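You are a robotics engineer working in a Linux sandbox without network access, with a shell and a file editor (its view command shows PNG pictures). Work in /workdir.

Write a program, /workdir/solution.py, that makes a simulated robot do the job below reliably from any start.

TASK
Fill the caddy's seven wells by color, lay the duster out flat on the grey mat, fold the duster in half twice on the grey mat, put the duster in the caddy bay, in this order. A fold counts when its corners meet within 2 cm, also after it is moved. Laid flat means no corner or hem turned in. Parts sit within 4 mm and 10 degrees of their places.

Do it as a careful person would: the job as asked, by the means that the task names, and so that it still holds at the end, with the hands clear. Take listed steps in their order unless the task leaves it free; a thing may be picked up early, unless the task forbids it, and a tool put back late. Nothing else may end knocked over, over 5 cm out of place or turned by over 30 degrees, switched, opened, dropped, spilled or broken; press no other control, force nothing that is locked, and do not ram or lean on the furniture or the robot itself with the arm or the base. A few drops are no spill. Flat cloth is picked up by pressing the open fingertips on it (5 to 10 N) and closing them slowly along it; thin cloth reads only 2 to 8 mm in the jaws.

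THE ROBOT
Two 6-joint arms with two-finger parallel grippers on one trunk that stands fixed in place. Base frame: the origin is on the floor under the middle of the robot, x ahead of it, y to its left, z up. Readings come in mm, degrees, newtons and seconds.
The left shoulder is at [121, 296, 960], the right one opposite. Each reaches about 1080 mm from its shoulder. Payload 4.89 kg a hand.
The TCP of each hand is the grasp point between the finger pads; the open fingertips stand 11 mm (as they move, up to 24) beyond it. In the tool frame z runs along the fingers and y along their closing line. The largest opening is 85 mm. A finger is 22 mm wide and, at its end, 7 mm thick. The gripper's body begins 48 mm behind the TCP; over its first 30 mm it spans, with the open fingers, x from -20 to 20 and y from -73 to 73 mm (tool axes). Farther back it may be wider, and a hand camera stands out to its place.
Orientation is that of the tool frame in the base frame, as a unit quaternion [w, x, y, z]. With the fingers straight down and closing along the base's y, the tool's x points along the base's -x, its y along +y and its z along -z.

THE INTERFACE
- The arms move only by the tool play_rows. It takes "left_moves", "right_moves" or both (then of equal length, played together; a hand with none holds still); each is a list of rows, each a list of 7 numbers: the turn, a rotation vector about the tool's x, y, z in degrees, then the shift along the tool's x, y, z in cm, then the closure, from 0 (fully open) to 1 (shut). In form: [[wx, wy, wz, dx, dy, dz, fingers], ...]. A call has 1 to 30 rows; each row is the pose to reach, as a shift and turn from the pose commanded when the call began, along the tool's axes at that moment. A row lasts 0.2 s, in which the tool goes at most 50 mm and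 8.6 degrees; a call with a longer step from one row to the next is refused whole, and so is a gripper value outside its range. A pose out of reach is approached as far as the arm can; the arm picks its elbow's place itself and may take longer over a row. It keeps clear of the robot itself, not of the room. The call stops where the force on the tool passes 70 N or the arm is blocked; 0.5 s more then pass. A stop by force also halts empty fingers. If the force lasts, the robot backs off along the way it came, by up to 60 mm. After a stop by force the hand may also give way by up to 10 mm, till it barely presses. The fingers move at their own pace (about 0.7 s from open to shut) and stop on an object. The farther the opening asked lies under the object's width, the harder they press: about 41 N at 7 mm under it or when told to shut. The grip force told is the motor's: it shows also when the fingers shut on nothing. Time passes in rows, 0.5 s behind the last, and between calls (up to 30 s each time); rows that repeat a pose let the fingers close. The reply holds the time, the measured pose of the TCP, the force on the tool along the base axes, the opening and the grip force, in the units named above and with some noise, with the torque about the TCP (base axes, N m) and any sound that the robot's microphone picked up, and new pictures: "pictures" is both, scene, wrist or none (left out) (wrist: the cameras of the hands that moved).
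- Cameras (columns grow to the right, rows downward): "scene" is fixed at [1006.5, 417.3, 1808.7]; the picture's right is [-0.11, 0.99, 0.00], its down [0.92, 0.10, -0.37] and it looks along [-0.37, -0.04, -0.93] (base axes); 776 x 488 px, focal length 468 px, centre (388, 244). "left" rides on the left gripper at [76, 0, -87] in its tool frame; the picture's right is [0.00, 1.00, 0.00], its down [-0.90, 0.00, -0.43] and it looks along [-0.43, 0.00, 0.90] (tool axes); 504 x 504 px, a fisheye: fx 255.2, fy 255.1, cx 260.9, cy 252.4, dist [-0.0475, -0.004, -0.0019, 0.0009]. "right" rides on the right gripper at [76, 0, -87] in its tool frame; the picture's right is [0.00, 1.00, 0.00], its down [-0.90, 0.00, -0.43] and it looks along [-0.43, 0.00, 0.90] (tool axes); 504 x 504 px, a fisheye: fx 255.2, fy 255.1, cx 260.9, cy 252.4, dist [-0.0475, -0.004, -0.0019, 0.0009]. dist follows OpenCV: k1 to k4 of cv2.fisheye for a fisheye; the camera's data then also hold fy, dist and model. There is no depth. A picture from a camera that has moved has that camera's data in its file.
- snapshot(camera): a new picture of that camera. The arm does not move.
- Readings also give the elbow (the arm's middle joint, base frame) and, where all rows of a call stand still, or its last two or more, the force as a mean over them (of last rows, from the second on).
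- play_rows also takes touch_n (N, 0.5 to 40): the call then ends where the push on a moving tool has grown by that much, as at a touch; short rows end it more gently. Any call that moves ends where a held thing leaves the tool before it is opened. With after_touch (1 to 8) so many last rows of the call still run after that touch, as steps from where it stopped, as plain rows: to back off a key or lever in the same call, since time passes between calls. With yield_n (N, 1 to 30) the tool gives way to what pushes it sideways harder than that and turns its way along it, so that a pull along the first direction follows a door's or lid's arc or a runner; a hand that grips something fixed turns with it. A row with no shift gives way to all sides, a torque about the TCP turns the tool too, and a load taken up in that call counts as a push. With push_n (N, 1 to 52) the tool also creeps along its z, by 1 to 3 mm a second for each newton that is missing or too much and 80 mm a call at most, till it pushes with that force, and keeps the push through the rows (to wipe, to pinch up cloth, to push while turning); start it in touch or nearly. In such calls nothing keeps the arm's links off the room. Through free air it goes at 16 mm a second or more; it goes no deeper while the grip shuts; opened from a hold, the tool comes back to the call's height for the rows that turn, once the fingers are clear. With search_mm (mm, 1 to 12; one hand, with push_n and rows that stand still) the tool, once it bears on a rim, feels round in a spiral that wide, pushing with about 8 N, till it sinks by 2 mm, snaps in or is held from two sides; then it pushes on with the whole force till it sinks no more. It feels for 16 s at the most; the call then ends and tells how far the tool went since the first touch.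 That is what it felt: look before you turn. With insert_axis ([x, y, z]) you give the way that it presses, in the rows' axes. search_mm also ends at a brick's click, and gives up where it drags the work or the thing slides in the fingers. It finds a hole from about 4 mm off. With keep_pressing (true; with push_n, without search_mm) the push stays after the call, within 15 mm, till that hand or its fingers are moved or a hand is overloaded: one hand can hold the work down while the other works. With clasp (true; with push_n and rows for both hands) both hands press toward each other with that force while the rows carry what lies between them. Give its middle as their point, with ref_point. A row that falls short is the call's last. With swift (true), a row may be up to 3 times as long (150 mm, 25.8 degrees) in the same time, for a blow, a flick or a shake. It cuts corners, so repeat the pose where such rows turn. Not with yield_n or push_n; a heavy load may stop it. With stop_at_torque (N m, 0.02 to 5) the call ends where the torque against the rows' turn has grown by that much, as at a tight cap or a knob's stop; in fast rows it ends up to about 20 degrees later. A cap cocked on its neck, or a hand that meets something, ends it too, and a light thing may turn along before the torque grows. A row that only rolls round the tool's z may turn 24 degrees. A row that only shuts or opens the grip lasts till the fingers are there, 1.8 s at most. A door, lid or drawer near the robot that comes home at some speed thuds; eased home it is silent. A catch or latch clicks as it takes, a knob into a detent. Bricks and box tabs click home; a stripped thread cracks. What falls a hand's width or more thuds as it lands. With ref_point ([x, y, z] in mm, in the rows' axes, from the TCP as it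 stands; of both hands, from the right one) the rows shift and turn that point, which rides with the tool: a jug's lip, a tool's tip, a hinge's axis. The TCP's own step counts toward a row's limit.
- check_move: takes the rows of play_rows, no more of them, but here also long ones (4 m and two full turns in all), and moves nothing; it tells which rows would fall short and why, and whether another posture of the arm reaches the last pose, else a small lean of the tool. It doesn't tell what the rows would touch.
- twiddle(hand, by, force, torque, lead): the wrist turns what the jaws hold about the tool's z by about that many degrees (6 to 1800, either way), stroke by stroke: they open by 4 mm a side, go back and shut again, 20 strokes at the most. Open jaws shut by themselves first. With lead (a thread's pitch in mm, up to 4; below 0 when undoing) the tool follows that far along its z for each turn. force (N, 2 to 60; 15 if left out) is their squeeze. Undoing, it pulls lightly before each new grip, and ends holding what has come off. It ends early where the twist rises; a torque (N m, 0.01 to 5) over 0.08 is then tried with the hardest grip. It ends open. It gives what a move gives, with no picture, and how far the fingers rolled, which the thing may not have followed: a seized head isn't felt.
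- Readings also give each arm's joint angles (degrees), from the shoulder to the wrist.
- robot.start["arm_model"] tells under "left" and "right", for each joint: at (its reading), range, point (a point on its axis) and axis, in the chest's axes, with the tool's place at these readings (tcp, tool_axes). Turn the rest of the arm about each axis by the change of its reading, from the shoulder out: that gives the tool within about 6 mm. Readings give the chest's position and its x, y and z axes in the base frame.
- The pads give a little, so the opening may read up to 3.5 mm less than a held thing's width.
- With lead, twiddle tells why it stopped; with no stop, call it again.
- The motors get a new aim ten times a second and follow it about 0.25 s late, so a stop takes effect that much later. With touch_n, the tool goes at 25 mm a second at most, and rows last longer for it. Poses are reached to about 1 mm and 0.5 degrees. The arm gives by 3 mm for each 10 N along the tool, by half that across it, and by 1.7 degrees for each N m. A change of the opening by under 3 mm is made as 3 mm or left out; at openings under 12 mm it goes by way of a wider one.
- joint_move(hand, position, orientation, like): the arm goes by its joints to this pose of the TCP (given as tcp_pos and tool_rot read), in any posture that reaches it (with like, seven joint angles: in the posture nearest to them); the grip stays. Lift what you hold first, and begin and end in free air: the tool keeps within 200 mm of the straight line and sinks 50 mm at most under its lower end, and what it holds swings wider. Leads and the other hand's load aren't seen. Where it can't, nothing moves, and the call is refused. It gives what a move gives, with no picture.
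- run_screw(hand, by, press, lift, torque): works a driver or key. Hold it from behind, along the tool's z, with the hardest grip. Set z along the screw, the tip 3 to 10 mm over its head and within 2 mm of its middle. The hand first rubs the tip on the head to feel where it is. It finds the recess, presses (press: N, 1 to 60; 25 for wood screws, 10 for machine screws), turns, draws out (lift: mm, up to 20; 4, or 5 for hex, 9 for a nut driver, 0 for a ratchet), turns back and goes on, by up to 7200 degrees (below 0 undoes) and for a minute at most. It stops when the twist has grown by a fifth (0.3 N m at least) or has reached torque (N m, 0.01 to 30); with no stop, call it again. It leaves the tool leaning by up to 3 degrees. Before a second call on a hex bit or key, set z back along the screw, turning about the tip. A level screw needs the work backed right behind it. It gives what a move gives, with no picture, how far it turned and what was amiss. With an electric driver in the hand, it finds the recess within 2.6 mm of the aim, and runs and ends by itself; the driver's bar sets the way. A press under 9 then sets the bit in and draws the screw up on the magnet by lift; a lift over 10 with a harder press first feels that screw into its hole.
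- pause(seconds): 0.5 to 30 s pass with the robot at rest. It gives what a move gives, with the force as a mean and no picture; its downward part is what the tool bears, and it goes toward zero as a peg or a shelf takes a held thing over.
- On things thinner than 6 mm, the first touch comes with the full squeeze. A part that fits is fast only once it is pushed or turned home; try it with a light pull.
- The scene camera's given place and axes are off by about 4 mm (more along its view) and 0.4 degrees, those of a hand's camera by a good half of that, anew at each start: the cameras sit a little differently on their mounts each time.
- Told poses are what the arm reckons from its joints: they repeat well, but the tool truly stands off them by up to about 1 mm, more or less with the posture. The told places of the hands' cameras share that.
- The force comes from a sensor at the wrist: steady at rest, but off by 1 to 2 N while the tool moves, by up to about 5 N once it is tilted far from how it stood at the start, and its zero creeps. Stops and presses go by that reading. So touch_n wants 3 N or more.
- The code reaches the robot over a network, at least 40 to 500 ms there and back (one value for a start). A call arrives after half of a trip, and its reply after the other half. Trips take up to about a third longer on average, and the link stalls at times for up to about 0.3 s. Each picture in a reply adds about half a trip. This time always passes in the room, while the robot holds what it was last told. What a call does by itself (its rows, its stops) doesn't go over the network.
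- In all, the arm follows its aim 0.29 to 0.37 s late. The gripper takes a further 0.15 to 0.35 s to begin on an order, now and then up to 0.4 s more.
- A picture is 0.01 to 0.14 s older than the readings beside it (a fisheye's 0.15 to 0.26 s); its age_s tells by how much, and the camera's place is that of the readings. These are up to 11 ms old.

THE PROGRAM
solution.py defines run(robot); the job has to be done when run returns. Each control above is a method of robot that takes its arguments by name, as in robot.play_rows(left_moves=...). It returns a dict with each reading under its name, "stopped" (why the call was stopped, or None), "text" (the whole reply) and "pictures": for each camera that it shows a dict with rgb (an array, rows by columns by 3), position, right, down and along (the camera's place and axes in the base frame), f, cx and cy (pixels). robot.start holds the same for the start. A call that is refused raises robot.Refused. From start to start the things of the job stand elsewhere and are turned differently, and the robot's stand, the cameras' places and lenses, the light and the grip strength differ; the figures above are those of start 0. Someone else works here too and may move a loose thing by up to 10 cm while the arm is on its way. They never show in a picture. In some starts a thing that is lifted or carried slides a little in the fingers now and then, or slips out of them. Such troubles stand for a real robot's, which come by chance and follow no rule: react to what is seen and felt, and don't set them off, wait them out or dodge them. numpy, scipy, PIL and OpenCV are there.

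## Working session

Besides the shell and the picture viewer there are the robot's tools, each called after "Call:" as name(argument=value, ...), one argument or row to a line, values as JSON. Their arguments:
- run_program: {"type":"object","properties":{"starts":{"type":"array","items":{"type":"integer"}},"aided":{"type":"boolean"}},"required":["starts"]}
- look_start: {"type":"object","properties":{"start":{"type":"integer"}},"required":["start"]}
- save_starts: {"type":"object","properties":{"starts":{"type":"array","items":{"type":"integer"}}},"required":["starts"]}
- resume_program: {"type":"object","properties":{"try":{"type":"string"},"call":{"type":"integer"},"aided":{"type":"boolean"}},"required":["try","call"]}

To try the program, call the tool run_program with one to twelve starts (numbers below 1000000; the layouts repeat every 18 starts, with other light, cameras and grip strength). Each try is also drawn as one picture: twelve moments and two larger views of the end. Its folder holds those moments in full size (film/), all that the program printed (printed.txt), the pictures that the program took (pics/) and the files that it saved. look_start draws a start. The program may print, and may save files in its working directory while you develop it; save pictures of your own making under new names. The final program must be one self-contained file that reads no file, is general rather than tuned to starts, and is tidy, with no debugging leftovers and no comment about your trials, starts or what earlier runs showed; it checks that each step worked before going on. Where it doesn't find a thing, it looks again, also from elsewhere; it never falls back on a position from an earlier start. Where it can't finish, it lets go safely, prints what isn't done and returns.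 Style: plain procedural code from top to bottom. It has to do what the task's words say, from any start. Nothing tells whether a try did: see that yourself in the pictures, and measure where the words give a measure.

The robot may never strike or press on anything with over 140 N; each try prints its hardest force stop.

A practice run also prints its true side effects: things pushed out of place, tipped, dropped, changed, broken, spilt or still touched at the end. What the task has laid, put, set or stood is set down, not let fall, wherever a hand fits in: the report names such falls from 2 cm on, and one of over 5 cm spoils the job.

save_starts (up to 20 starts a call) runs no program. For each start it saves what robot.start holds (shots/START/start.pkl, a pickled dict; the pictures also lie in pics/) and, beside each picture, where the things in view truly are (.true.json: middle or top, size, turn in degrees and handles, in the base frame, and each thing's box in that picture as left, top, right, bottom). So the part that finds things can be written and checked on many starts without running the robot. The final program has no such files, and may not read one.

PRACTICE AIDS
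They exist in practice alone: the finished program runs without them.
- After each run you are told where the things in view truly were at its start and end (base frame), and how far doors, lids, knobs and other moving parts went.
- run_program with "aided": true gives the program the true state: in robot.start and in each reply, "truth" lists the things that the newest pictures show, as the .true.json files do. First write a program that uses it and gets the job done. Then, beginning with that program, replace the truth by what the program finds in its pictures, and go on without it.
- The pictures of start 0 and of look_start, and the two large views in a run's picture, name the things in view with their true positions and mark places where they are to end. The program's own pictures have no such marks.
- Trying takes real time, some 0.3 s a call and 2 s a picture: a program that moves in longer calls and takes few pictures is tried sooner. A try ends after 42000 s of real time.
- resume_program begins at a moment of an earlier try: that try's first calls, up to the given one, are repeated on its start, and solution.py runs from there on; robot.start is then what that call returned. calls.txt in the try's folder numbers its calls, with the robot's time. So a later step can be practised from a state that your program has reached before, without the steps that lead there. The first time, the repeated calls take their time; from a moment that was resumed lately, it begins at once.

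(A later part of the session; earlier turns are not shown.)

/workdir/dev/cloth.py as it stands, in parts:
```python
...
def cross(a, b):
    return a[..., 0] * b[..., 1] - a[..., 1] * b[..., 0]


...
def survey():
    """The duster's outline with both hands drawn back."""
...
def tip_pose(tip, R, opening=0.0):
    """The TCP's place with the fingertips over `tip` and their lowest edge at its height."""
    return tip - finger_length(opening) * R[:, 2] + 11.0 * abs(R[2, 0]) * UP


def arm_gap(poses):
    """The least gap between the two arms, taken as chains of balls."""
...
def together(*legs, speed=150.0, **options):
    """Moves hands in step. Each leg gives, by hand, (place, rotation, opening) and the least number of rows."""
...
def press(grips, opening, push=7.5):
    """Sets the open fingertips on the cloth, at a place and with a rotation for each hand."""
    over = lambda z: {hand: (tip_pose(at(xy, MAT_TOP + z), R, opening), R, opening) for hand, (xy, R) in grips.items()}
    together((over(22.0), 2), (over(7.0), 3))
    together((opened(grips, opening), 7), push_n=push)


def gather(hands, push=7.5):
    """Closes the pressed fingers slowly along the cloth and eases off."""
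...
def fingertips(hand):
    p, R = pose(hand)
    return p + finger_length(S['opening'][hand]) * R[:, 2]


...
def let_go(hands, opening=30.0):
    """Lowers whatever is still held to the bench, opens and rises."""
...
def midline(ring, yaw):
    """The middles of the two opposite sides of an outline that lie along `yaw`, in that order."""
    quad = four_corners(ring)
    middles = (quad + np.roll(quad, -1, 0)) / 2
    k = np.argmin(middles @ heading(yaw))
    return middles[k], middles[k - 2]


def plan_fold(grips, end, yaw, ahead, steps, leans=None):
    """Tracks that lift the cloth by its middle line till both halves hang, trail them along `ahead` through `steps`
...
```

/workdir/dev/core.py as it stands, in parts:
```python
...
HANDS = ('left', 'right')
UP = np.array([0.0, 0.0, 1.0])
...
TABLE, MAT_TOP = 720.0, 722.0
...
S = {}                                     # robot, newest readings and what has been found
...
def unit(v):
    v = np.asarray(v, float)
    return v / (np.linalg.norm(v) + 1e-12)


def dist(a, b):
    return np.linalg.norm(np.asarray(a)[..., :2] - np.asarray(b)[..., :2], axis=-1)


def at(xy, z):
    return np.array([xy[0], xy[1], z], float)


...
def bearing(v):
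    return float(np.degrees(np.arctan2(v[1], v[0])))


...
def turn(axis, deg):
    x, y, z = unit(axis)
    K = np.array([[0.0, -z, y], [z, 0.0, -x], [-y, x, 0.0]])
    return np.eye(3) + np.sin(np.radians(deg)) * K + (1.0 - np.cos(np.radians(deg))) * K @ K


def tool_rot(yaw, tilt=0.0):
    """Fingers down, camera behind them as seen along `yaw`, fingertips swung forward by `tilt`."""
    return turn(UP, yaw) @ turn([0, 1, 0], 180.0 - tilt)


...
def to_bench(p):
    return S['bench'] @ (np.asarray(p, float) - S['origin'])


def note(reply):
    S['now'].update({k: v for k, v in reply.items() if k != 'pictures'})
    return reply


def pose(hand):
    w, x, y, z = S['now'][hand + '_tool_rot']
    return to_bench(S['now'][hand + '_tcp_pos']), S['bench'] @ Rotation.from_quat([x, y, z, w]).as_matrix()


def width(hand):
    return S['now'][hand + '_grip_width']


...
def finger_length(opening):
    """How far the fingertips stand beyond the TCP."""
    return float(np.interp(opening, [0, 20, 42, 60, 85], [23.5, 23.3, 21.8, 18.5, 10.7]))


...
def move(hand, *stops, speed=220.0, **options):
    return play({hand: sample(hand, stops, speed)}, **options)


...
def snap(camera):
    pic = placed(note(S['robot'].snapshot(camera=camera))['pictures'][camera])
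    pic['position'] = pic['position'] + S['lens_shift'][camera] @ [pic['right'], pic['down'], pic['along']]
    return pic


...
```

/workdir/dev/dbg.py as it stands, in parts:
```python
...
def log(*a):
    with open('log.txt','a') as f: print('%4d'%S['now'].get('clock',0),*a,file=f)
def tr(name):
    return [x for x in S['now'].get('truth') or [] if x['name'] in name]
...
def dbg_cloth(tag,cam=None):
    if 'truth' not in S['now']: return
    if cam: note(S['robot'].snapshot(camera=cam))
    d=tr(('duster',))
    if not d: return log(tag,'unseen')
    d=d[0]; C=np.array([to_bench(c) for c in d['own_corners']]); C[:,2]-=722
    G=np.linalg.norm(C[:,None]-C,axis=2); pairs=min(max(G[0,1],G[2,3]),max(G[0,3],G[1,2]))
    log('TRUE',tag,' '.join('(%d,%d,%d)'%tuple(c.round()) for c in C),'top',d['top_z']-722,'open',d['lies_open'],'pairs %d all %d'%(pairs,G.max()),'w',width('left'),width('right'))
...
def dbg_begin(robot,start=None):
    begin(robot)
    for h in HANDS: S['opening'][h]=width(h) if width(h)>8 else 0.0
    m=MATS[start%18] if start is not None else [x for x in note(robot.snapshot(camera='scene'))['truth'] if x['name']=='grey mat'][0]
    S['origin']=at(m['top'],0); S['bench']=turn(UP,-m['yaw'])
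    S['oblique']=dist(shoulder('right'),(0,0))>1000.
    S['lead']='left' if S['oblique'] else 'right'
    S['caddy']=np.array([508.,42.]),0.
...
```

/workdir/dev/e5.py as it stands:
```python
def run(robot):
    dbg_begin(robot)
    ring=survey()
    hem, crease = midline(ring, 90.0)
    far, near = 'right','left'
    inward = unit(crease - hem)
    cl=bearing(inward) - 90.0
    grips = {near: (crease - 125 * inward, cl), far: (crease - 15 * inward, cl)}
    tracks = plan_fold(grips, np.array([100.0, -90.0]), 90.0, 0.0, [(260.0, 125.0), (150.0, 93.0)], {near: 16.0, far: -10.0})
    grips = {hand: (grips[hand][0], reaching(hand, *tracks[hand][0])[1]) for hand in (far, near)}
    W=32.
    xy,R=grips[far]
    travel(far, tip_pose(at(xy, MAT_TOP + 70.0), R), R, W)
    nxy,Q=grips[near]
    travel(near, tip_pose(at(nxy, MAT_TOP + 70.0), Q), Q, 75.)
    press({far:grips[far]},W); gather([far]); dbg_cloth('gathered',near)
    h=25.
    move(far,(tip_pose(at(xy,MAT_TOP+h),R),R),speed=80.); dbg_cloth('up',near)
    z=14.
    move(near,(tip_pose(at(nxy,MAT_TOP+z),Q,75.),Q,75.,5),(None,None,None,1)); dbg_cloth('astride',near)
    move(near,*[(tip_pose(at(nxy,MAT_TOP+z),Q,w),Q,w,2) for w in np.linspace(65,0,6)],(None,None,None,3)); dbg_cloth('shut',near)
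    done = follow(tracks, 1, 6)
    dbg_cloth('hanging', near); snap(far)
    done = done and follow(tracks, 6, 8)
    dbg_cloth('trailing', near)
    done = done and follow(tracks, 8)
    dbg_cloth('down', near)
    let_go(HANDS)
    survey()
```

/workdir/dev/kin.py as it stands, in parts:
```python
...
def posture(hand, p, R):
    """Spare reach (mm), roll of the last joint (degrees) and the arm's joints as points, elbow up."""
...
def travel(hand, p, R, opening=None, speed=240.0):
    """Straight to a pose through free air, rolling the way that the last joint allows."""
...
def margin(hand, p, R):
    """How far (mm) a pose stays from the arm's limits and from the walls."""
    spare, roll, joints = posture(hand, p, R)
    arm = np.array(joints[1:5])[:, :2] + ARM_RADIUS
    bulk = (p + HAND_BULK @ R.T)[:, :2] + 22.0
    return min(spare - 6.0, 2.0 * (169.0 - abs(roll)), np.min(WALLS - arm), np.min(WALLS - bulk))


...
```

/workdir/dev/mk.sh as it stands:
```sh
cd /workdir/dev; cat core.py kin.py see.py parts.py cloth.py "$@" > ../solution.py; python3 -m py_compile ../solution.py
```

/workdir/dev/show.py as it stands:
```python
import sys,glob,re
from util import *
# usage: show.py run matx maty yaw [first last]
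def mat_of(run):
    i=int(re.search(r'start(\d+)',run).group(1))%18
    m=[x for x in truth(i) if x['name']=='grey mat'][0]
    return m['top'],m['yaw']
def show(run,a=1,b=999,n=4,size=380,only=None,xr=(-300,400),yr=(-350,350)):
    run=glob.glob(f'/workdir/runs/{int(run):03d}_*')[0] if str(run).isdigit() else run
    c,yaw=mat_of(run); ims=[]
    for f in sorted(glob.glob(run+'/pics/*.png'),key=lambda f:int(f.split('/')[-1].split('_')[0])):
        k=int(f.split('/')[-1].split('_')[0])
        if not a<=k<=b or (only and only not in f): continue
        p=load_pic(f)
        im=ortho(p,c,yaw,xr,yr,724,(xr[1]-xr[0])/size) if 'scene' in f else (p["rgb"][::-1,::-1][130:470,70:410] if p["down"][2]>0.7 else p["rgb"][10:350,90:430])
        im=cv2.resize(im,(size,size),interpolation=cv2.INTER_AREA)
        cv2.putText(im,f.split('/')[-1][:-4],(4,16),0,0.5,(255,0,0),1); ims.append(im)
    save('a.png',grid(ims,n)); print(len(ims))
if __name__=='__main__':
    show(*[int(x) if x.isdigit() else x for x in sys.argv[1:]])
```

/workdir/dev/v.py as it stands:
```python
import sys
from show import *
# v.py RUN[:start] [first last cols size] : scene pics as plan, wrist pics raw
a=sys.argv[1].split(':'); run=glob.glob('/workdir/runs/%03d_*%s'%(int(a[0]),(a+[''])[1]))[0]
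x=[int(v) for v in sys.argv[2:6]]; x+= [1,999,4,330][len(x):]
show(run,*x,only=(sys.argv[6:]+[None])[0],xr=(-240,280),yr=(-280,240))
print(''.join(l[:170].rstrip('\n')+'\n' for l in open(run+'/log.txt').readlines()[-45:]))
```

View /workdir/my/a.png

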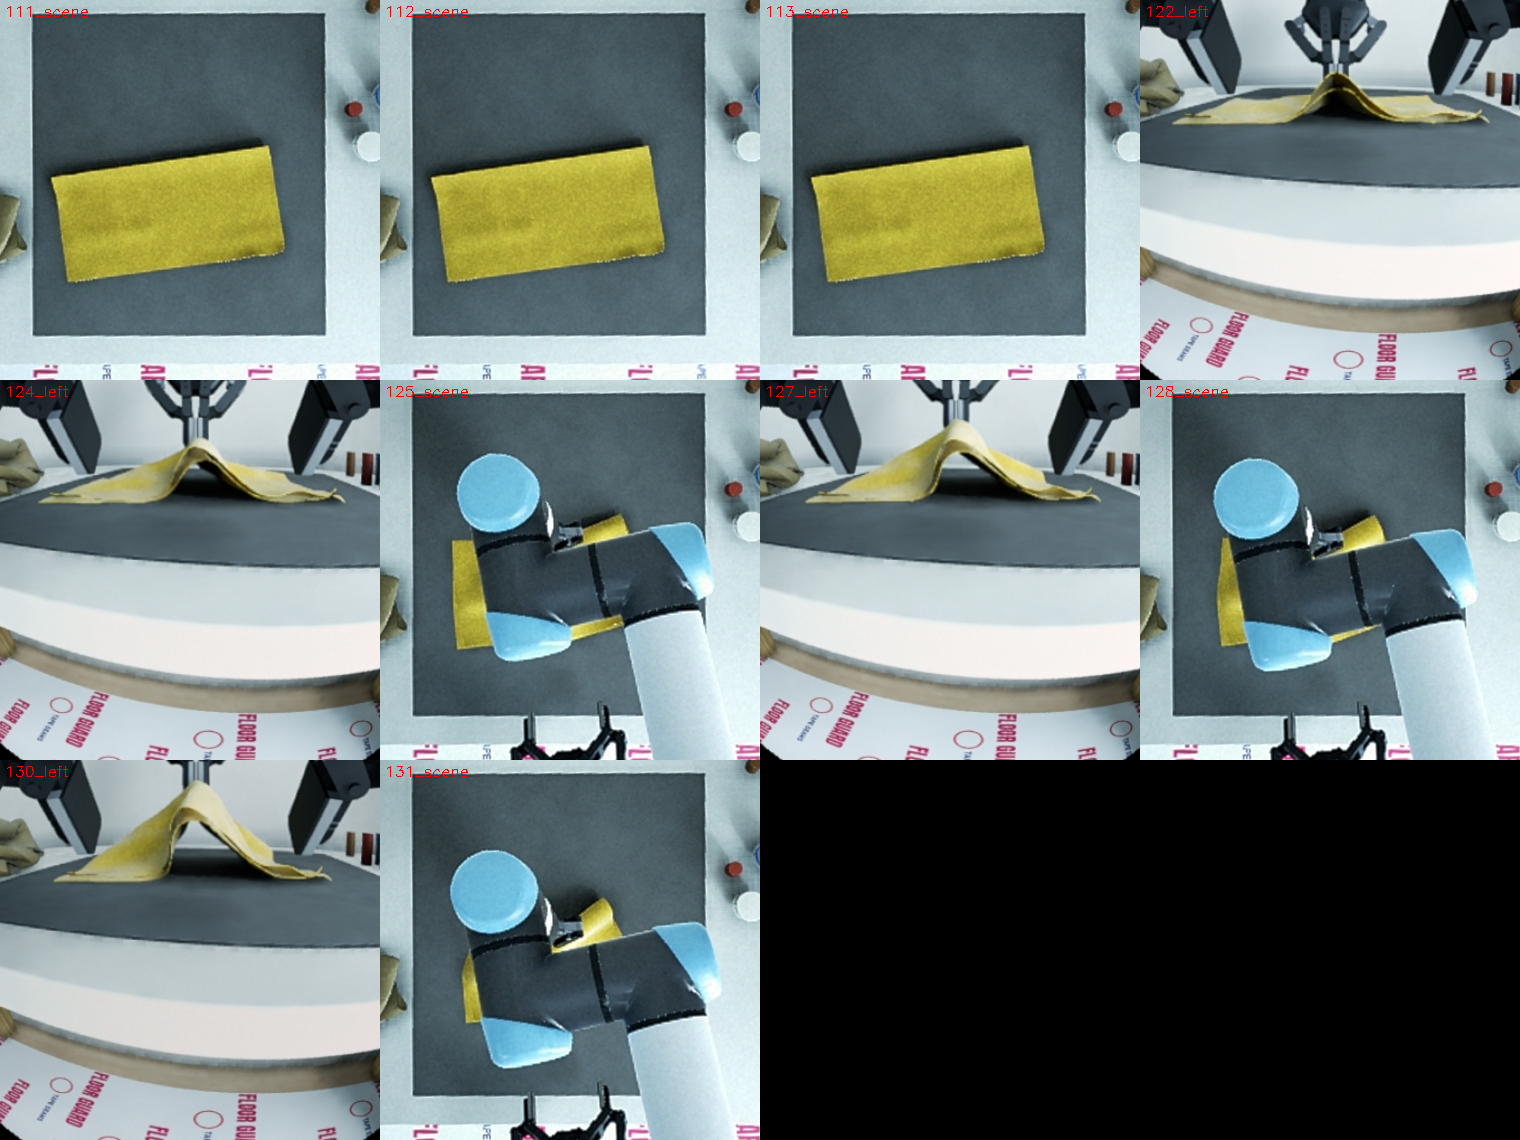

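```bash
cd /workdir; python3 - <<'EOF'
s=open('dev/e5.py').read()
s=s.replace("    tracks = plan_fold(grips, np.array([100.0, -90.0]), 90.0, 0.0, [(260.0, 125.0), (150.0, 93.0)], {near: 16.0, far: -10.0})\n",
"""    for ln,lf in ((20,-12),(24,-14),(28,-14),(28,-24)):
        tracks = plan_fold(grips, np.array([100.0, -110.0]), 90.0, 0.0, [(260.0, 125.0), (150.0, 93.0)], {near: ln, far: lf})
        if tracks: break
    log(ln,lf)
""")
open('dev/e5.py','w').write(s)
EOF
sh dev/mk.sh dbg.py e5.py
```

```text
(no output)
```

Call:
resume_program(
  try="069_start9",
  call=80,
  aided=true,
)

```text
start 9: the program ran to its end; ended at 293 s after 28 calls; force stops 0; side effects: none; picture: runs/082_start9/film.png
truly, at the start (base frame, mm): paint pot middle [837.0, -380.0, 746.0], turned 84.0 degrees; paint pot middle [1025.0, -562.0, 746.0], turned 155.0 degrees; paint pot middle [904.0, -407.0, 746.0], turned 91.0 degrees; wax stick middle [984.0, -450.0, 745.0], turned -4.0 degrees; wax stick middle [886.0, -360.0, 745.0], turned -100.0 degrees; wax stick middle [1026.0, -389.0, 745.0], turned -118.0 degrees; wax stick middle [878.0, -458.0, 745.0], turned -95.0 degrees; duster middle [693.0, -421.0, 735.0], its own corners [[646.0, -349.0, 721.0], [598.0, -427.0, 720.0], [822.0, -448.0, 721.0], [801.0, -345.0, 722.0]], 34% lying open; grey mat top [798.0, -125.0, 722.0], turned -90.0 degrees; caddy bay top [686.0, -633.0, 726.0], turned -90.0 degrees; touch-up caddy middle [748.0, -633.0, 738.0], turned -90.0 degrees; work shorts middle [768.0, 230.0, 746.0], its own corners (two of the hem, then the upper outer ends) [[845.0, 202.0, 721.0], [668.0, 194.0, 721.0], [779.0, 234.0, 741.0], [789.0, 205.0, 748.0]], the middle of its top edge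 [840.0, 189.0, 744.0], 21% lying open
truly, at the end (base frame, mm): paint pot middle [837.0, -380.0, 746.0], turned 84.0 degrees; paint pot middle [1025.0, -562.0, 746.0], turned 155.0 degrees; paint pot middle [904.0, -407.0, 746.0], turned 91.0 degrees; wax stick middle [984.0, -450.0, 745.0], turned -4.0 degrees; wax stick middle [886.0, -360.0, 745.0], turned -100.0 degrees; wax stick middle [1026.0, -389.0, 745.0], turned -118.0 degrees; wax stick middle [878.0, -458.0, 745.0], turned -95.0 degrees; duster middle [726.0, -145.0, 731.0], its own corners [[768.0, -26.0, 729.0], [812.0, -62.0, 723.0], [607.0, -112.0, 723.0], [615.0, -102.0, 727.0]], 37% lying open; grey mat top [798.0, -125.0, 722.0], turned -90.0 degrees; caddy bay top [686.0, -633.0, 726.0], turned -90.0 degrees
```

```bash
cd /workdir/dev; rm ../my/a.png; python3 v.py 82:9 114 999 5 300
```

```text
9
 220 TRUE survey (-151,-146,1) (140,-101,1) (141,-101,14) (-145,-145,7) top 14.0 open 0.51 pairs 13 all 295 w 29.6 30.0
 220   plan 0.0 0.0
 220 20 -12
 240   gathered [(8.9, 2.0)] 
 242 TRUE gathered (-151,-134,1) (137,-95,1) (131,-90,13) (-134,-128,7) top 25.0 open 0.48 pairs 18 all 290 w 75.2 1.6
 243 TRUE up (-148,-131,1) (134,-93,1) (126,-89,12) (-131,-125,7) top 40.0 open 0.46 pairs 18 all 284 w 75.2 1.6
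 247 TRUE astride (-148,-131,1) (134,-93,1) (126,-89,12) (-131,-125,7) top 40.0 open 0.46 pairs 18 all 284 w 75.2 1.6
 267 TRUE shut (-148,-131,1) (134,-93,1) (125,-90,12) (-128,-127,7) top 40.0 open 0.46 pairs 21 all 284 w 2.0 1.6
 271 TRUE hanging (-84,-71,1) (-76,12,6) (-145,-167,38) (-177,-158,39) top 185.0 open 0.16 pairs 83 all 200 w 2.0 1.6
 274 TRUE trailing (-87,-63,1) (-77,20,8) (-109,-182,1) (-124,-178,2) top 113.0 open 0.24 pairs 83 all 204 w 2.0 1.6
 277 TRUE down (-97,-34,8) (-63,14,1) (-13,-191,1) (-23,-183,5) top 47.0 open 0.35 pairs 59 all 211 w 2.0 1.6
 292 TRUE survey (-99,-30,7) (-63,14,1) (-13,-191,1) (-23,-183,5) top 43.0 open 0.37 pairs 57 all 211 w 29.6 29.6
```

View /workdir/my/a.png

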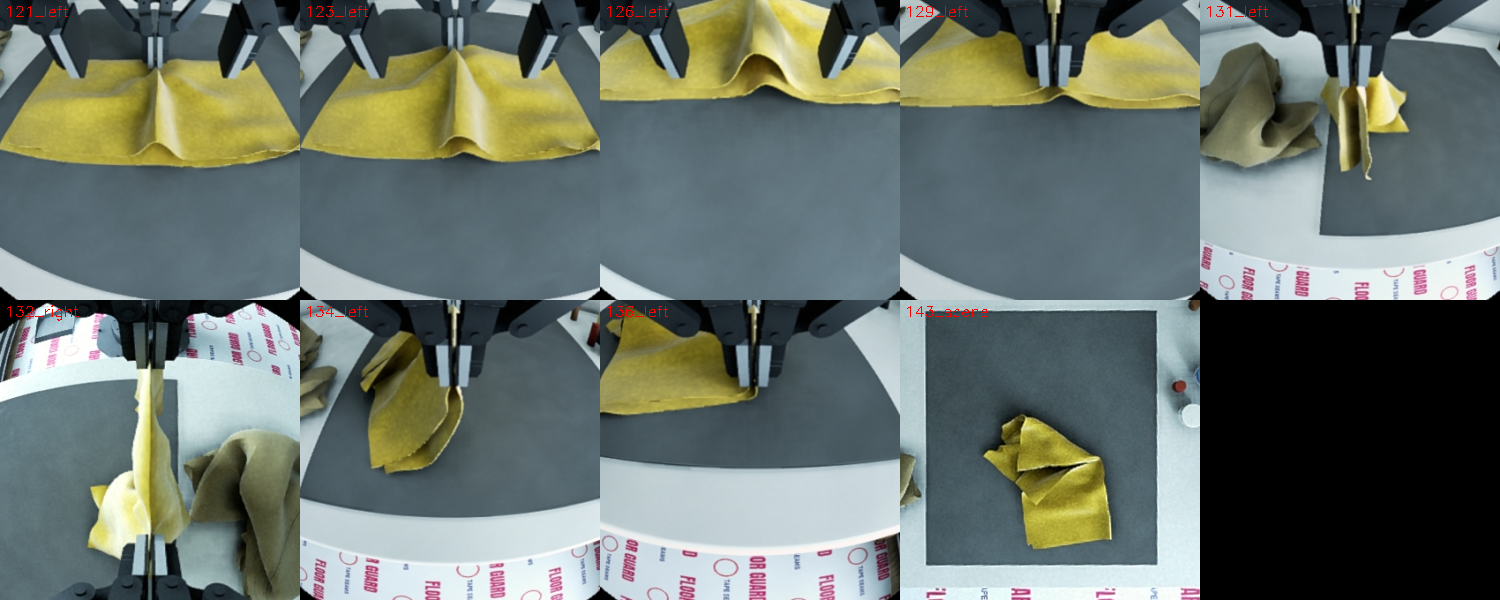

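```bash
cd /workdir; cat >> dev/dbg.py <<'EOF'
def dbg_diff(tag,cam):
    note(S['robot'].snapshot(camera=cam)); d=tr(('duster',))
    if not d: return log(tag,'unseen')
    C=np.array([to_bench(c) for c in d[0]['own_corners']])
    log(tag,'span01 %d span32 %d'%(dist(C[0],C[1]),dist(C[3],C[2])),(C[3]-C[0]).round(),(C[2]-C[1]).round(),'w',width('left'),width('right'))
EOF
cat > dev/e5.py <<'EOF'


def run(robot):
    dbg_begin(robot)
    ring=survey()
    hem, crease = midline(ring, 90.0)
    far, near = 'right','left'
    inward = unit(crease - hem)
    cl=bearing(inward) - 90.0
    MODE,W,O,PUSH,LEAN='along',48.,10.,3.,0.
    Q=tool_rot(bearing(inward),50.)
    travel(near, tip_pose(at(hem-70*inward,MAT_TOP+25),Q),Q,85.)
    dbg_diff('start',near)
    R=tool_rot(bearing(inward),-LEAN) if MODE=='along' else tool_rot(cl)
    if margin(far,tip_pose(at(crease,MAT_TOP),R),R)<5: R=R@turn(UP,180)
    xy=crease-O*inward
    travel(far, tip_pose(at(xy, MAT_TOP + 70.0), R), R, W)
    press({far:(xy,R)},W,PUSH); dbg_diff('pressed',near); gather([far],PUSH); dbg_diff('gathered',near)
    for h in (40,70):
        move(far,(tip_pose(at(xy-h*h/400*inward,MAT_TOP+h),R),R),(None,None,None,1),speed=80.)
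        dbg_diff('up %d'%h,near)
EOF
sh dev/mk.sh dbg.py e5.py
```

```text
(no output)
```

Call:
resume_program(
  try="069_start9",
  call=80,
  aided=true,
)

```text
start 9: the program ran to its end; ended at 254 s after 15 calls; force stops 0; side effects: tu cloth is still touched; picture: runs/083_start9/film.png
truly, at the start (base frame, mm): paint pot middle [837.0, -380.0, 746.0], turned 84.0 degrees; paint pot middle [1025.0, -562.0, 746.0], turned 155.0 degrees; paint pot middle [904.0, -407.0, 746.0], turned 91.0 degrees; wax stick middle [984.0, -450.0, 745.0], turned -4.0 degrees; wax stick middle [886.0, -360.0, 745.0], turned -100.0 degrees; wax stick middle [1026.0, -389.0, 745.0], turned -118.0 degrees; wax stick middle [878.0, -458.0, 745.0], turned -95.0 degrees; duster middle [693.0, -421.0, 735.0], its own corners [[646.0, -349.0, 721.0], [598.0, -427.0, 720.0], [822.0, -448.0, 721.0], [801.0, -345.0, 722.0]], 34% lying open; grey mat top [798.0, -125.0, 722.0], turned -90.0 degrees; caddy bay top [686.0, -633.0, 726.0], turned -90.0 degrees; touch-up caddy middle [748.0, -633.0, 738.0], turned -90.0 degrees; work shorts middle [768.0, 230.0, 746.0], its own corners (two of the hem, then the upper outer ends) [[845.0, 202.0, 721.0], [668.0, 194.0, 721.0], [779.0, 234.0, 741.0], [789.0, 205.0, 748.0]], the middle of its top edge [840.0, 189.0, 744.0], 21% lying open
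truly, at the end (base frame, mm): paint pot middle [837.0, -380.0, 746.0], turned 84.0 degrees; paint pot middle [1025.0, -562.0, 746.0], turned 155.0 degrees; paint pot middle [904.0, -407.0, 746.0], turned 91.0 degrees; wax stick middle [984.0, -450.0, 745.0], turned -4.0 degrees; wax stick middle [886.0, -360.0, 745.0], turned -100.0 degrees; wax stick middle [1026.0, -389.0, 745.0], turned -118.0 degrees; wax stick middle [878.0, -458.0, 745.0], turned -95.0 degrees; duster middle [749.0, -115.0, 743.0], its own corners [[675.0, 26.0, 723.0], [709.0, -262.0, 723.0], [707.0, -236.0, 730.0], [676.0, -6.0, 730.0]], 43% lying open; caddy bay top [686.0, -633.0, 726.0], turned -90.0 degrees; work shorts middle [768.0, 230.0, 746.0], its own corners (two of the hem, then the upper outer ends) [[845.0, 202.0, 721.0], [668.0, 194.0, 721.0], [779.0, 234.0, 741.0], [789.0, 205.0, 748.0]], the middle of its top edge [840.0, 189.0, 744.0], 21% lying open
```

```bash
cd /workdir; sed -i "s/MODE,W,O,PUSH,LEAN=.*/MODE,W,O,PUSH,LEAN='across',44.,4.,4.,0./; s/for h in (40,70)/for h in (40,70,100)/" dev/e5.py; sh dev/mk.sh dbg.py e5.py
```

```text
(no output)
```

Call:
resume_program(
  try="069_start9",
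  call=80,
  aided=true,
)

```text
start 9: the program ran to its end; ended at 250 s after 17 calls; force stops 0; side effects: none; picture: runs/084_start9/film.png
truly, at the start (base frame, mm): paint pot middle [837.0, -380.0, 746.0], turned 84.0 degrees; paint pot middle [1025.0, -562.0, 746.0], turned 155.0 degrees; paint pot middle [904.0, -407.0, 746.0], turned 91.0 degrees; wax stick middle [984.0, -450.0, 745.0], turned -4.0 degrees; wax stick middle [886.0, -360.0, 745.0], turned -100.0 degrees; wax stick middle [1026.0, -389.0, 745.0], turned -118.0 degrees; wax stick middle [878.0, -458.0, 745.0], turned -95.0 degrees; duster middle [693.0, -421.0, 735.0], its own corners [[646.0, -349.0, 721.0], [598.0, -427.0, 720.0], [822.0, -448.0, 721.0], [801.0, -345.0, 722.0]], 34% lying open; grey mat top [798.0, -125.0, 722.0], turned -90.0 degrees; caddy bay top [686.0, -633.0, 726.0], turned -90.0 degrees; touch-up caddy middle [748.0, -633.0, 738.0], turned -90.0 degrees; work shorts middle [768.0, 230.0, 746.0], its own corners (two of the hem, then the upper outer ends) [[845.0, 202.0, 721.0], [668.0, 194.0, 721.0], [779.0, 234.0, 741.0], [789.0, 205.0, 748.0]], the middle of its top edge [840.0, 189.0, 744.0], 21% lying open
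truly, at the end (base frame, mm): paint pot middle [837.0, -380.0, 746.0], turned 84.0 degrees; paint pot middle [1025.0, -562.0, 746.0], turned 155.0 degrees; paint pot middle [904.0, -407.0, 746.0], turned 91.0 degrees; wax stick middle [984.0, -450.0, 745.0], turned -4.0 degrees; wax stick middle [886.0, -360.0, 745.0], turned -100.0 degrees; wax stick middle [1026.0, -389.0, 745.0], turned -118.0 degrees; wax stick middle [878.0, -458.0, 745.0], turned -95.0 degrees; duster middle [747.0, -111.0, 724.0], its own corners [[653.0, 26.0, 723.0], [698.0, -265.0, 723.0], [703.0, -259.0, 735.0], [660.0, 14.0, 731.0]], 52% lying open; grey mat top [798.0, -125.0, 722.0], turned -90.0 degrees; caddy bay top [686.0, -633.0, 726.0], turned -90.0 degrees; work shorts middle [768.0, 230.0, 746.0], its own corners (two of the hem, then the upper outer ends) [[845.0, 202.0, 721.0], [668.0, 194.0, 721.0], [779.0, 234.0, 741.0], [789.0, 205.0, 748.0]], the middle of its top edge [840.0, 189.0, 744.0], 21% lying open
```

```bash
cd /workdir/dev; cat show.py; python3 v.py 83:9 114 999 6 260; cp ../my/a.png ../my/b.png;  python3 v.py 84:9 114 999 6 260; python3 -c "
import cv2,numpy as np
a,b=cv2.imread('../my/b.png'),cv2.imread('../my/a.png'); cv2.imwrite('../my/a.png',np.vstack([a[:150],b[:150]]).repeat(1,0))"
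```

```text
import sys,glob,re
from util import *
# usage: show.py run matx maty yaw [first last]
def mat_of(run):
    i=int(re.search(r'start(\d+)',run).group(1))%18
    m=[x for x in truth(i) if x['name']=='grey mat'][0]
    return m['top'],m['yaw']
def show(run,a=1,b=999,n=4,size=380,only=None,xr=(-300,400),yr=(-350,350)):
    run=glob.glob(f'/workdir/runs/{int(run):03d}_*')[0] if str(run).isdigit() else run
    c,yaw=mat_of(run); ims=[]
    for f in sorted(glob.glob(run+'/pics/*.png'),key=lambda f:int(f.split('/')[-1].split('_')[0])):
        k=int(f.split('/')[-1].split('_')[0])
        if not a<=k<=b or (only and only not in f): continue
        p=load_pic(f)
        im=ortho(p,c,yaw,xr,yr,724,(xr[1]-xr[0])/size) if 'scene' in f else (p["rgb"][::-1,::-1][130:470,70:410] if p["down"][2]>0.7 else p["rgb"][10:350,90:430])
        im=cv2.resize(im,(size,size),interpolation=cv2.INTER_AREA)
        cv2.putText(im,f.split('/')[-1][:-4],(4,16),0,0.5,(255,0,0),1); ims.append(im)
    save('a.png',grid(ims,n)); print(len(ims))
if __name__=='__main__':
    show(*[int(x) if x.isdigit() else x for x in sys.argv[1:]])
5
 220 TRUE survey (-151,-146,1) (140,-101,1) (141,-101,14) (-145,-145,7) top 14.0 open 0.51 pairs 13 all 295 w 29.6 30.0
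 228 start span01 294 span32 289 [6. 1. 6.] [ 1. -0. 13.] w 85.2 30.0
 237 pressed span01 294 span32 288 [6. 1. 6.] [ 0.  0. 13.] w 85.2 48.0
 247   gathered [(2.7, 8.8)] 
 249 gathered span01 293 span32 261 [22.  6.  8.] [-10.   4.  10.] w 85.2 1.6
 252 up 40 span01 292 span32 248 [27.  4.  8.] [-17.   3.   8.] w 85.2 1.6
 253 up 70 span01 289 span32 232 [32.  1.  7.] [-26.  -2.   7.] w 85.2 1.6

6
 220 TRUE survey (-151,-146,1) (140,-101,1) (141,-101,14) (-145,-145,7) top 14.0 open 0.51 pairs 13 all 295 w 29.6 30.0
 228 start span01 294 span32 289 [6. 1. 6.] [ 1. -0. 13.] w 85.2 30.0
 236 pressed span01 294 span32 289 [6. 1. 6.] [ 1. -0. 13.] w 85.2 44.0
 240   gathered [(3.3, 0.0)] 
 242 gathered span01 294 span32 276 [12.  7.  8.] [-6.  5. 12.] w 85.2 0.0
 244 up 40 span01 294 span32 276 [12.  7.  8.] [-6.  5. 12.] w 85.2 0.0
 246 up 70 span01 294 span32 276 [12.  7.  8.] [-6.  5. 12.] w 85.2 0.0
 249 up 100 span01 294 span32 276 [12.  7.  8.] [-6.  5. 12.] w 85.2 0.0
```

View /workdir/my/a.png

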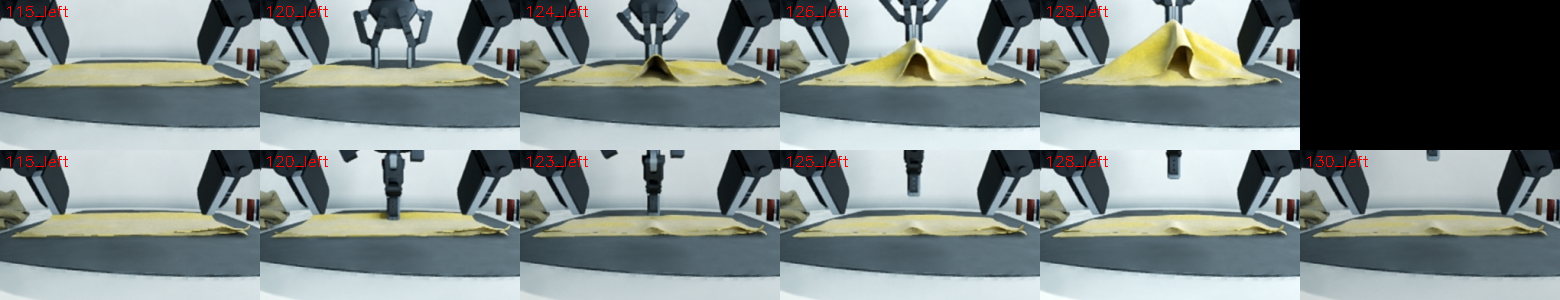

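```bash
cd /workdir; ls runs/046*/ ; grep -l "gathered \[(1[3-9]\|gathered \[(2[0-9]" runs/*/log.txt | head; sed -i "s/MODE,W,O,PUSH,LEAN=.*/MODE,W,O,PUSH,LEAN='along',48.,12.,22.,0./; s/for h in (40,70,100)/for h in (40,70)/" dev/e5.py; sh dev/mk.sh dbg.py e5.py
```

```text
calls.txt
film
film.png
log.txt
pics
printed.txt
solution.py
```

Call:
resume_program(
  try="069_start9",
  call=80,
  aided=true,
)

```text
start 9: the program ran to its end; ended at 254 s after 15 calls; force stops 0; side effects: tu cloth is still touched; picture: runs/085_start9/film.png
truly, at the start (base frame, mm): paint pot middle [837.0, -380.0, 746.0], turned 84.0 degrees; paint pot middle [1025.0, -562.0, 746.0], turned 155.0 degrees; paint pot middle [904.0, -407.0, 746.0], turned 91.0 degrees; wax stick middle [984.0, -450.0, 745.0], turned -4.0 degrees; wax stick middle [886.0, -360.0, 745.0], turned -100.0 degrees; wax stick middle [1026.0, -389.0, 745.0], turned -118.0 degrees; wax stick middle [878.0, -458.0, 745.0], turned -95.0 degrees; duster middle [693.0, -421.0, 735.0], its own corners [[646.0, -349.0, 721.0], [598.0, -427.0, 720.0], [822.0, -448.0, 721.0], [801.0, -345.0, 722.0]], 34% lying open; grey mat top [798.0, -125.0, 722.0], turned -90.0 degrees; caddy bay top [686.0, -633.0, 726.0], turned -90.0 degrees; touch-up caddy middle [748.0, -633.0, 738.0], turned -90.0 degrees; work shorts middle [768.0, 230.0, 746.0], its own corners (two of the hem, then the upper outer ends) [[845.0, 202.0, 721.0], [668.0, 194.0, 721.0], [779.0, 234.0, 741.0], [789.0, 205.0, 748.0]], the middle of its top edge [840.0, 189.0, 744.0], 21% lying open
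truly, at the end (base frame, mm): paint pot middle [837.0, -380.0, 746.0], turned 84.0 degrees; paint pot middle [1025.0, -562.0, 746.0], turned 155.0 degrees; paint pot middle [904.0, -407.0, 746.0], turned 91.0 degrees; wax stick middle [984.0, -450.0, 745.0], turned -4.0 degrees; wax stick middle [886.0, -360.0, 745.0], turned -100.0 degrees; wax stick middle [1026.0, -389.0, 745.0], turned -118.0 degrees; wax stick middle [878.0, -458.0, 745.0], turned -95.0 degrees; duster middle [753.0, -113.0, 740.0], its own corners [[676.0, 22.0, 723.0], [711.0, -256.0, 723.0], [716.0, -241.0, 731.0], [680.0, -2.0, 730.0]], 44% lying open; caddy bay top [686.0, -633.0, 726.0], turned -90.0 degrees; work shorts middle [768.0, 230.0, 746.0], its own corners (two of the hem, then the upper outer ends) [[845.0, 202.0, 721.0], [668.0, 194.0, 721.0], [779.0, 234.0, 741.0], [789.0, 205.0, 748.0]], the middle of its top edge [840.0, 189.0, 744.0], 21% lying open
```

```bash
cd /workdir/dev; python3 v.py 85:9 114 999 6 260
```

```text
5
 220 TRUE survey (-151,-146,1) (140,-101,1) (141,-101,14) (-145,-145,7) top 14.0 open 0.51 pairs 13 all 295 w 29.6 30.0
 228 start span01 294 span32 289 [6. 1. 6.] [ 1. -0. 13.] w 85.2 30.0
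 237 pressed span01 294 span32 288 [6. 2. 6.] [ 0.  0. 13.] w 85.2 50.0
 246   gathered [(23.2, 8.8)] 
 248 gathered span01 294 span32 266 [18.  6.  7.] [-11.   8.   7.] w 85.2 8.4
 251 up 40 span01 291 span32 261 [19.  6.  8.] [-11.   6.   8.] w 85.2 1.6
 253 up 70 span01 280 span32 241 [24.  4.  7.] [-15.   5.   8.] w 85.2 1.6
```

```bash
cd /workdir; sed -i "s/MODE,W,O,PUSH,LEAN=.*/MODE,W,O,PUSH,LEAN='along',44.,10.,7.,18./; s/dbg_diff('pressed',near);/dbg_diff('pressed',near); snap(far);/; s/dbg_diff('gathered',near)/dbg_diff('gathered',near); snap(far)/" dev/e5.py; sh dev/mk.sh dbg.py e5.py
```

```text
(no output)
```

Call:
resume_program(
  try="069_start9",
  call=80,
  aided=true,
)

```text
start 9: the program ran to its end; ended at 248 s after 17 calls; force stops 0; side effects: none; picture: runs/086_start9/film.png
truly, at the start (base frame, mm): paint pot middle [837.0, -380.0, 746.0], turned 84.0 degrees; paint pot middle [1025.0, -562.0, 746.0], turned 155.0 degrees; paint pot middle [904.0, -407.0, 746.0], turned 91.0 degrees; wax stick middle [984.0, -450.0, 745.0], turned -4.0 degrees; wax stick middle [886.0, -360.0, 745.0], turned -100.0 degrees; wax stick middle [1026.0, -389.0, 745.0], turned -118.0 degrees; wax stick middle [878.0, -458.0, 745.0], turned -95.0 degrees; duster middle [693.0, -421.0, 735.0], its own corners [[646.0, -349.0, 721.0], [598.0, -427.0, 720.0], [822.0, -448.0, 721.0], [801.0, -345.0, 722.0]], 34% lying open; grey mat top [798.0, -125.0, 722.0], turned -90.0 degrees; caddy bay top [686.0, -633.0, 726.0], turned -90.0 degrees; touch-up caddy middle [748.0, -633.0, 738.0], turned -90.0 degrees; work shorts middle [768.0, 230.0, 746.0], its own corners (two of the hem, then the upper outer ends) [[845.0, 202.0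, 721.0], [668.0, 194.0, 721.0], [779.0, 234.0, 741.0], [789.0, 205.0, 748.0]], the middle of its top edge [840.0, 189.0, 744.0], 21% lying open
truly, at the end (base frame, mm): paint pot middle [837.0, -380.0, 746.0], turned 84.0 degrees; paint pot middle [1025.0, -562.0, 746.0], turned 155.0 degrees; paint pot middle [904.0, -407.0, 746.0], turned 91.0 degrees; wax stick middle [984.0, -450.0, 745.0], turned -4.0 degrees; wax stick middle [886.0, -360.0, 745.0], turned -100.0 degrees; wax stick middle [1026.0, -389.0, 745.0], turned -118.0 degrees; wax stick middle [878.0, -458.0, 745.0], turned -95.0 degrees; duster middle [747.0, -114.0, 724.0], its own corners [[661.0, 27.0, 723.0], [699.0, -265.0, 723.0], [704.0, -264.0, 736.0], [667.0, 17.0, 730.0]], 49% lying open; grey mat top [798.0, -125.0, 722.0], turned -90.0 degrees; caddy bay top [686.0, -633.0, 726.0], turned -90.0 degrees; work shorts middle [768.0, 230.0, 746.0], its own corners (two of the hem, then the upper outer ends) [[845.0, 202.0, 721.0], [668.0, 194.0, 721.0], [779.0, 234.0, 741.0], [789.0, 205.0, 748.0]], the middle of its top edge [840.0, 189.0, 744.0], 21% lying open
```

```bash
cd /workdir/dev; python3 v.py 86:9 117 999 6 260
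```

```text
6
 220 TRUE survey (-151,-146,1) (140,-101,1) (141,-101,14) (-145,-145,7) top 14.0 open 0.51 pairs 13 all 295 w 29.6 30.0
 228 start span01 294 span32 289 [6. 1. 6.] [ 1. -0. 13.] w 85.2 30.0
 235 pressed span01 294 span32 289 [6. 1. 6.] [ 1. -0. 13.] w 85.2 42.8
 241   gathered [(8.4, 0.0)] 
 243 SHORT stopped in row 4 (right hand): the held thing left the tool; the comma []
 243 gathered span01 294 span32 283 [10.  6.  7.] [-1.  5. 13.] w 85.2 0.0
 245 up 40 span01 294 span32 283 [10.  6.  7.] [-1.  5. 13.] w 85.2 0.0
 247 up 70 span01 294 span32 283 [10.  6.  7.] [-1.  5. 13.] w 85.2 0.0
```

View /workdir/my/a.png

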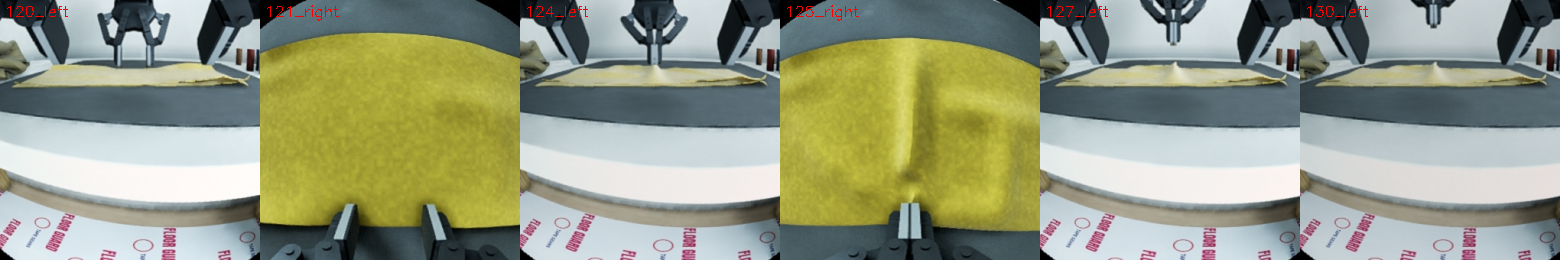

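```bash
cd /workdir; cat > dev/e5.py <<'EOF'


def run(robot):
    dbg_begin(robot,9)
    dbg_diff('start','scene')
    L,R=fingertips('left'),fingertips('right'); log(L,R)
    u=unit(R-L)
    for k in range(2):
        together(({'left':(pose('left')[0]+20*u,),'right':(pose('right')[0]-20*u,)},4),({},1))
        dbg_diff('in %d'%k,'scene'); snap('left')
    let_go(HANDS)
    ring=survey()
    hem, crease = midline(ring, 90.0); inward=unit(crease-hem)
    Q=tool_rot(bearing(inward),50.)
    travel('left', tip_pose(at(hem-70*inward,MAT_TOP+25),Q),Q,85.)
    dbg_diff('end','left')
EOF
sh dev/mk.sh dbg.py e5.py
```

```text
(no output)
```

Call:
resume_program(
  try="069_start9",
  call=74,
  aided=true,
)

```text
start 9: the program ran to its end; ended at 235 s after 16 calls; force stops 0; side effects: none; picture: runs/087_start9/film.png
truly, at the start (base frame, mm): paint pot middle [837.0, -380.0, 746.0], turned 84.0 degrees; paint pot middle [1025.0, -562.0, 746.0], turned 155.0 degrees; paint pot middle [904.0, -407.0, 746.0], turned 91.0 degrees; wax stick middle [984.0, -450.0, 745.0], turned -4.0 degrees; wax stick middle [886.0, -360.0, 745.0], turned -100.0 degrees; wax stick middle [1026.0, -389.0, 745.0], turned -118.0 degrees; wax stick middle [878.0, -458.0, 745.0], turned -95.0 degrees; duster middle [693.0, -421.0, 735.0], its own corners [[646.0, -349.0, 721.0], [598.0, -427.0, 720.0], [822.0, -448.0, 721.0], [801.0, -345.0, 722.0]], 34% lying open; grey mat top [798.0, -125.0, 722.0], turned -90.0 degrees; caddy bay top [686.0, -633.0, 726.0], turned -90.0 degrees; touch-up caddy middle [748.0, -633.0, 738.0], turned -90.0 degrees; work shorts middle [768.0, 230.0, 746.0], its own corners (two of the hem, then the upper outer ends) [[845.0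, 202.0, 721.0], [668.0, 194.0, 721.0], [779.0, 234.0, 741.0], [789.0, 205.0, 748.0]], the middle of its top edge [840.0, 189.0, 744.0], 21% lying open
truly, at the end (base frame, mm): paint pot middle [837.0, -380.0, 746.0], turned 84.0 degrees; paint pot middle [1025.0, -562.0, 746.0], turned 155.0 degrees; paint pot middle [904.0, -407.0, 746.0], turned 91.0 degrees; wax stick middle [984.0, -450.0, 745.0], turned -4.0 degrees; wax stick middle [886.0, -360.0, 745.0], turned -100.0 degrees; wax stick middle [1026.0, -389.0, 745.0], turned -118.0 degrees; wax stick middle [878.0, -458.0, 745.0], turned -95.0 degrees; duster middle [746.0, -111.0, 727.0], its own corners [[671.0, 28.0, 723.0], [718.0, -258.0, 723.0], [717.0, -259.0, 737.0], [671.0, 19.0, 727.0]], 44% lying open; grey mat top [798.0, -125.0, 722.0], turned -90.0 degrees; caddy bay top [686.0, -633.0, 726.0], turned -90.0 degrees; work shorts middle [768.0, 230.0, 746.0], its own corners (two of the hem, then the upper outer ends) [[845.0, 202.0, 721.0], [668.0, 194.0, 721.0], [779.0, 234.0, 741.0], [789.0, 205.0, 748.0]], the middle of its top edge [840.0, 189.0, 744.0], 21% lying open
```

```bash
cd /workdir/dev; python3 v.py 87:9 103 999 4 330
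```

```text
7
 206 start span01 294 span32 290 [5. 1. 6.] [ 1. -0. 13.] w 1.6 2.0
 206 [-142.06  -11.9   734.4 ] [100.6   22.17 734.  ]
 208 in 0 span01 294 span32 289 [7. 1. 5.] [ 2. -0. 13.] w 1.6 2.0
 211 in 1 span01 289 span32 281 [9. 2. 4.] [ 1. -0. 13.] w 1.6 2.0
 228 TRUE survey (-153,-127,1) (133,-80,1) (134,-81,15) (-144,-127,5) top 34.0 open 0.44 pairs 14 all 290 w 29.6 30.0
 234 end span01 289 span32 281 [ 9. -0.  4.] [ 1. -1. 14.] w 84.8 30.0
```

View /workdir/my/a.png

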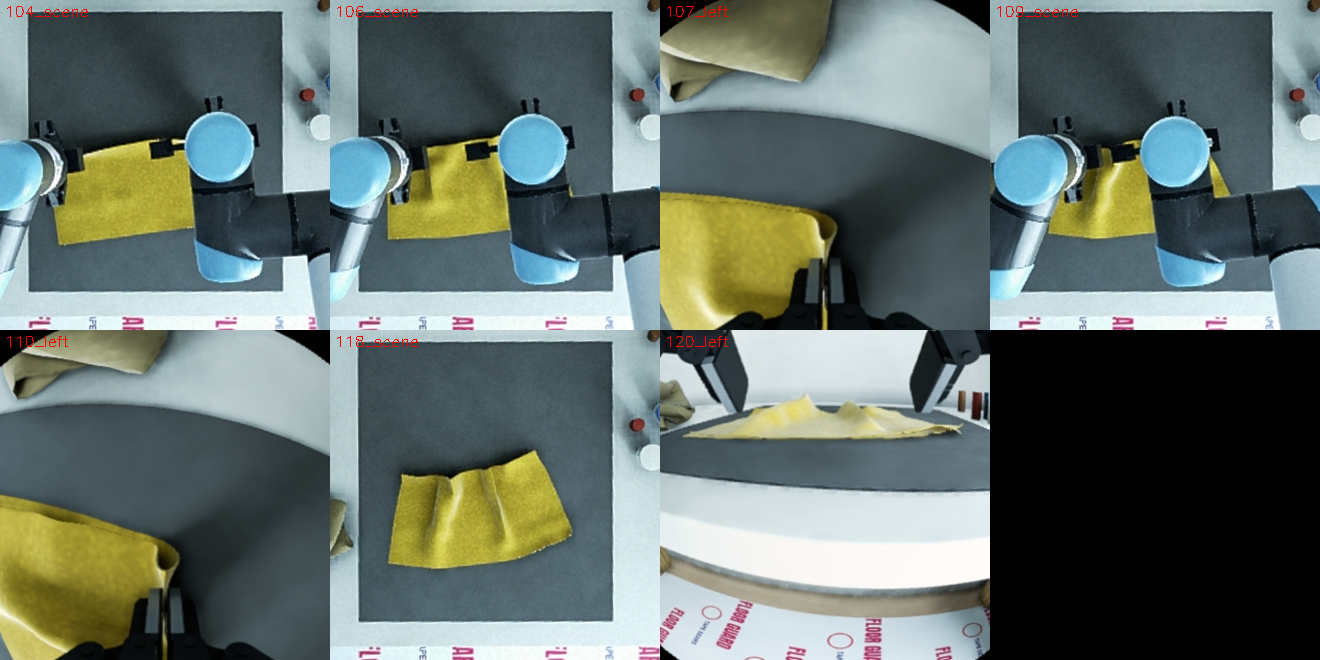

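```bash
cd /workdir; cat > dev/e5.py <<'EOF'


def run(robot):
    dbg_begin(robot,9)
    T={h:fingertips(h) for h in HANDS}; R0={h:pose(h)[1] for h in HANDS}
    u=unit(at(T['right']-T['left'],0)); n=np.cross(UP,u); half=dist(T['left'],T['right'])/2
    K=at((T['left']+T['right'])/2,MAT_TOP)
    log([posture(h,*pose(h))[1] for h in HANDS],R0['left'][:,0],R0['right'][:,0])
    def go(f,rows=3):
        st={}
        for h,s in zip(HANDS,(-1,1)):
            tip,R=f(h,s); st[h]=(tip-finger_length(0)*R[:,2],R)
        log('   gap',int(arm_gap(st)),[int(margin(h,*st[h])) for h in HANDS])
        return st,rows
    H=126.
    legs=[go(lambda h,s:(K+s*half*u+(-125*(1-np.cos(a)))*n+(12+(H-12)*np.sin(a))*UP,R0[h])) for a in np.radians([30,60,90])]
    together(*legs,speed=100.); dbg_cloth('stand','left'); 
    K=K-125*n
    SG=-1.0   # hands go to +n, spine stays near
    def book(a,h,s,H=H,shift=0.,lean=24.):
        r=half-10*a/90
        Q=turn(UP,-SG*s*a)
        off=Q@(s*r*u)+s*u*13*a/90
        return K+off+H*UP+shift*u, turn(n,s*lean*(a/90)**2)@Q@R0[h]
    for aa in ((15,30,45),(60,75,90)):
        together(*[go(lambda h,s:book(a,h,s)) for a in aa],({},1),speed=80.); dbg_cloth('book %d'%aa[-1],'left'); snap('right'); snap('scene')
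    together(*[go(lambda h,s:book(90,h,s,14+(H-14)*np.cos(b),128*np.sin(b))) for b in np.radians([20,40,60,75,90])],({},1),speed=80.)
    dbg_cloth('down','left'); snap('right')
    let_go(HANDS)
    ring=survey()
EOF
sh dev/mk.sh dbg.py e5.py
```

```text
(no output)
```

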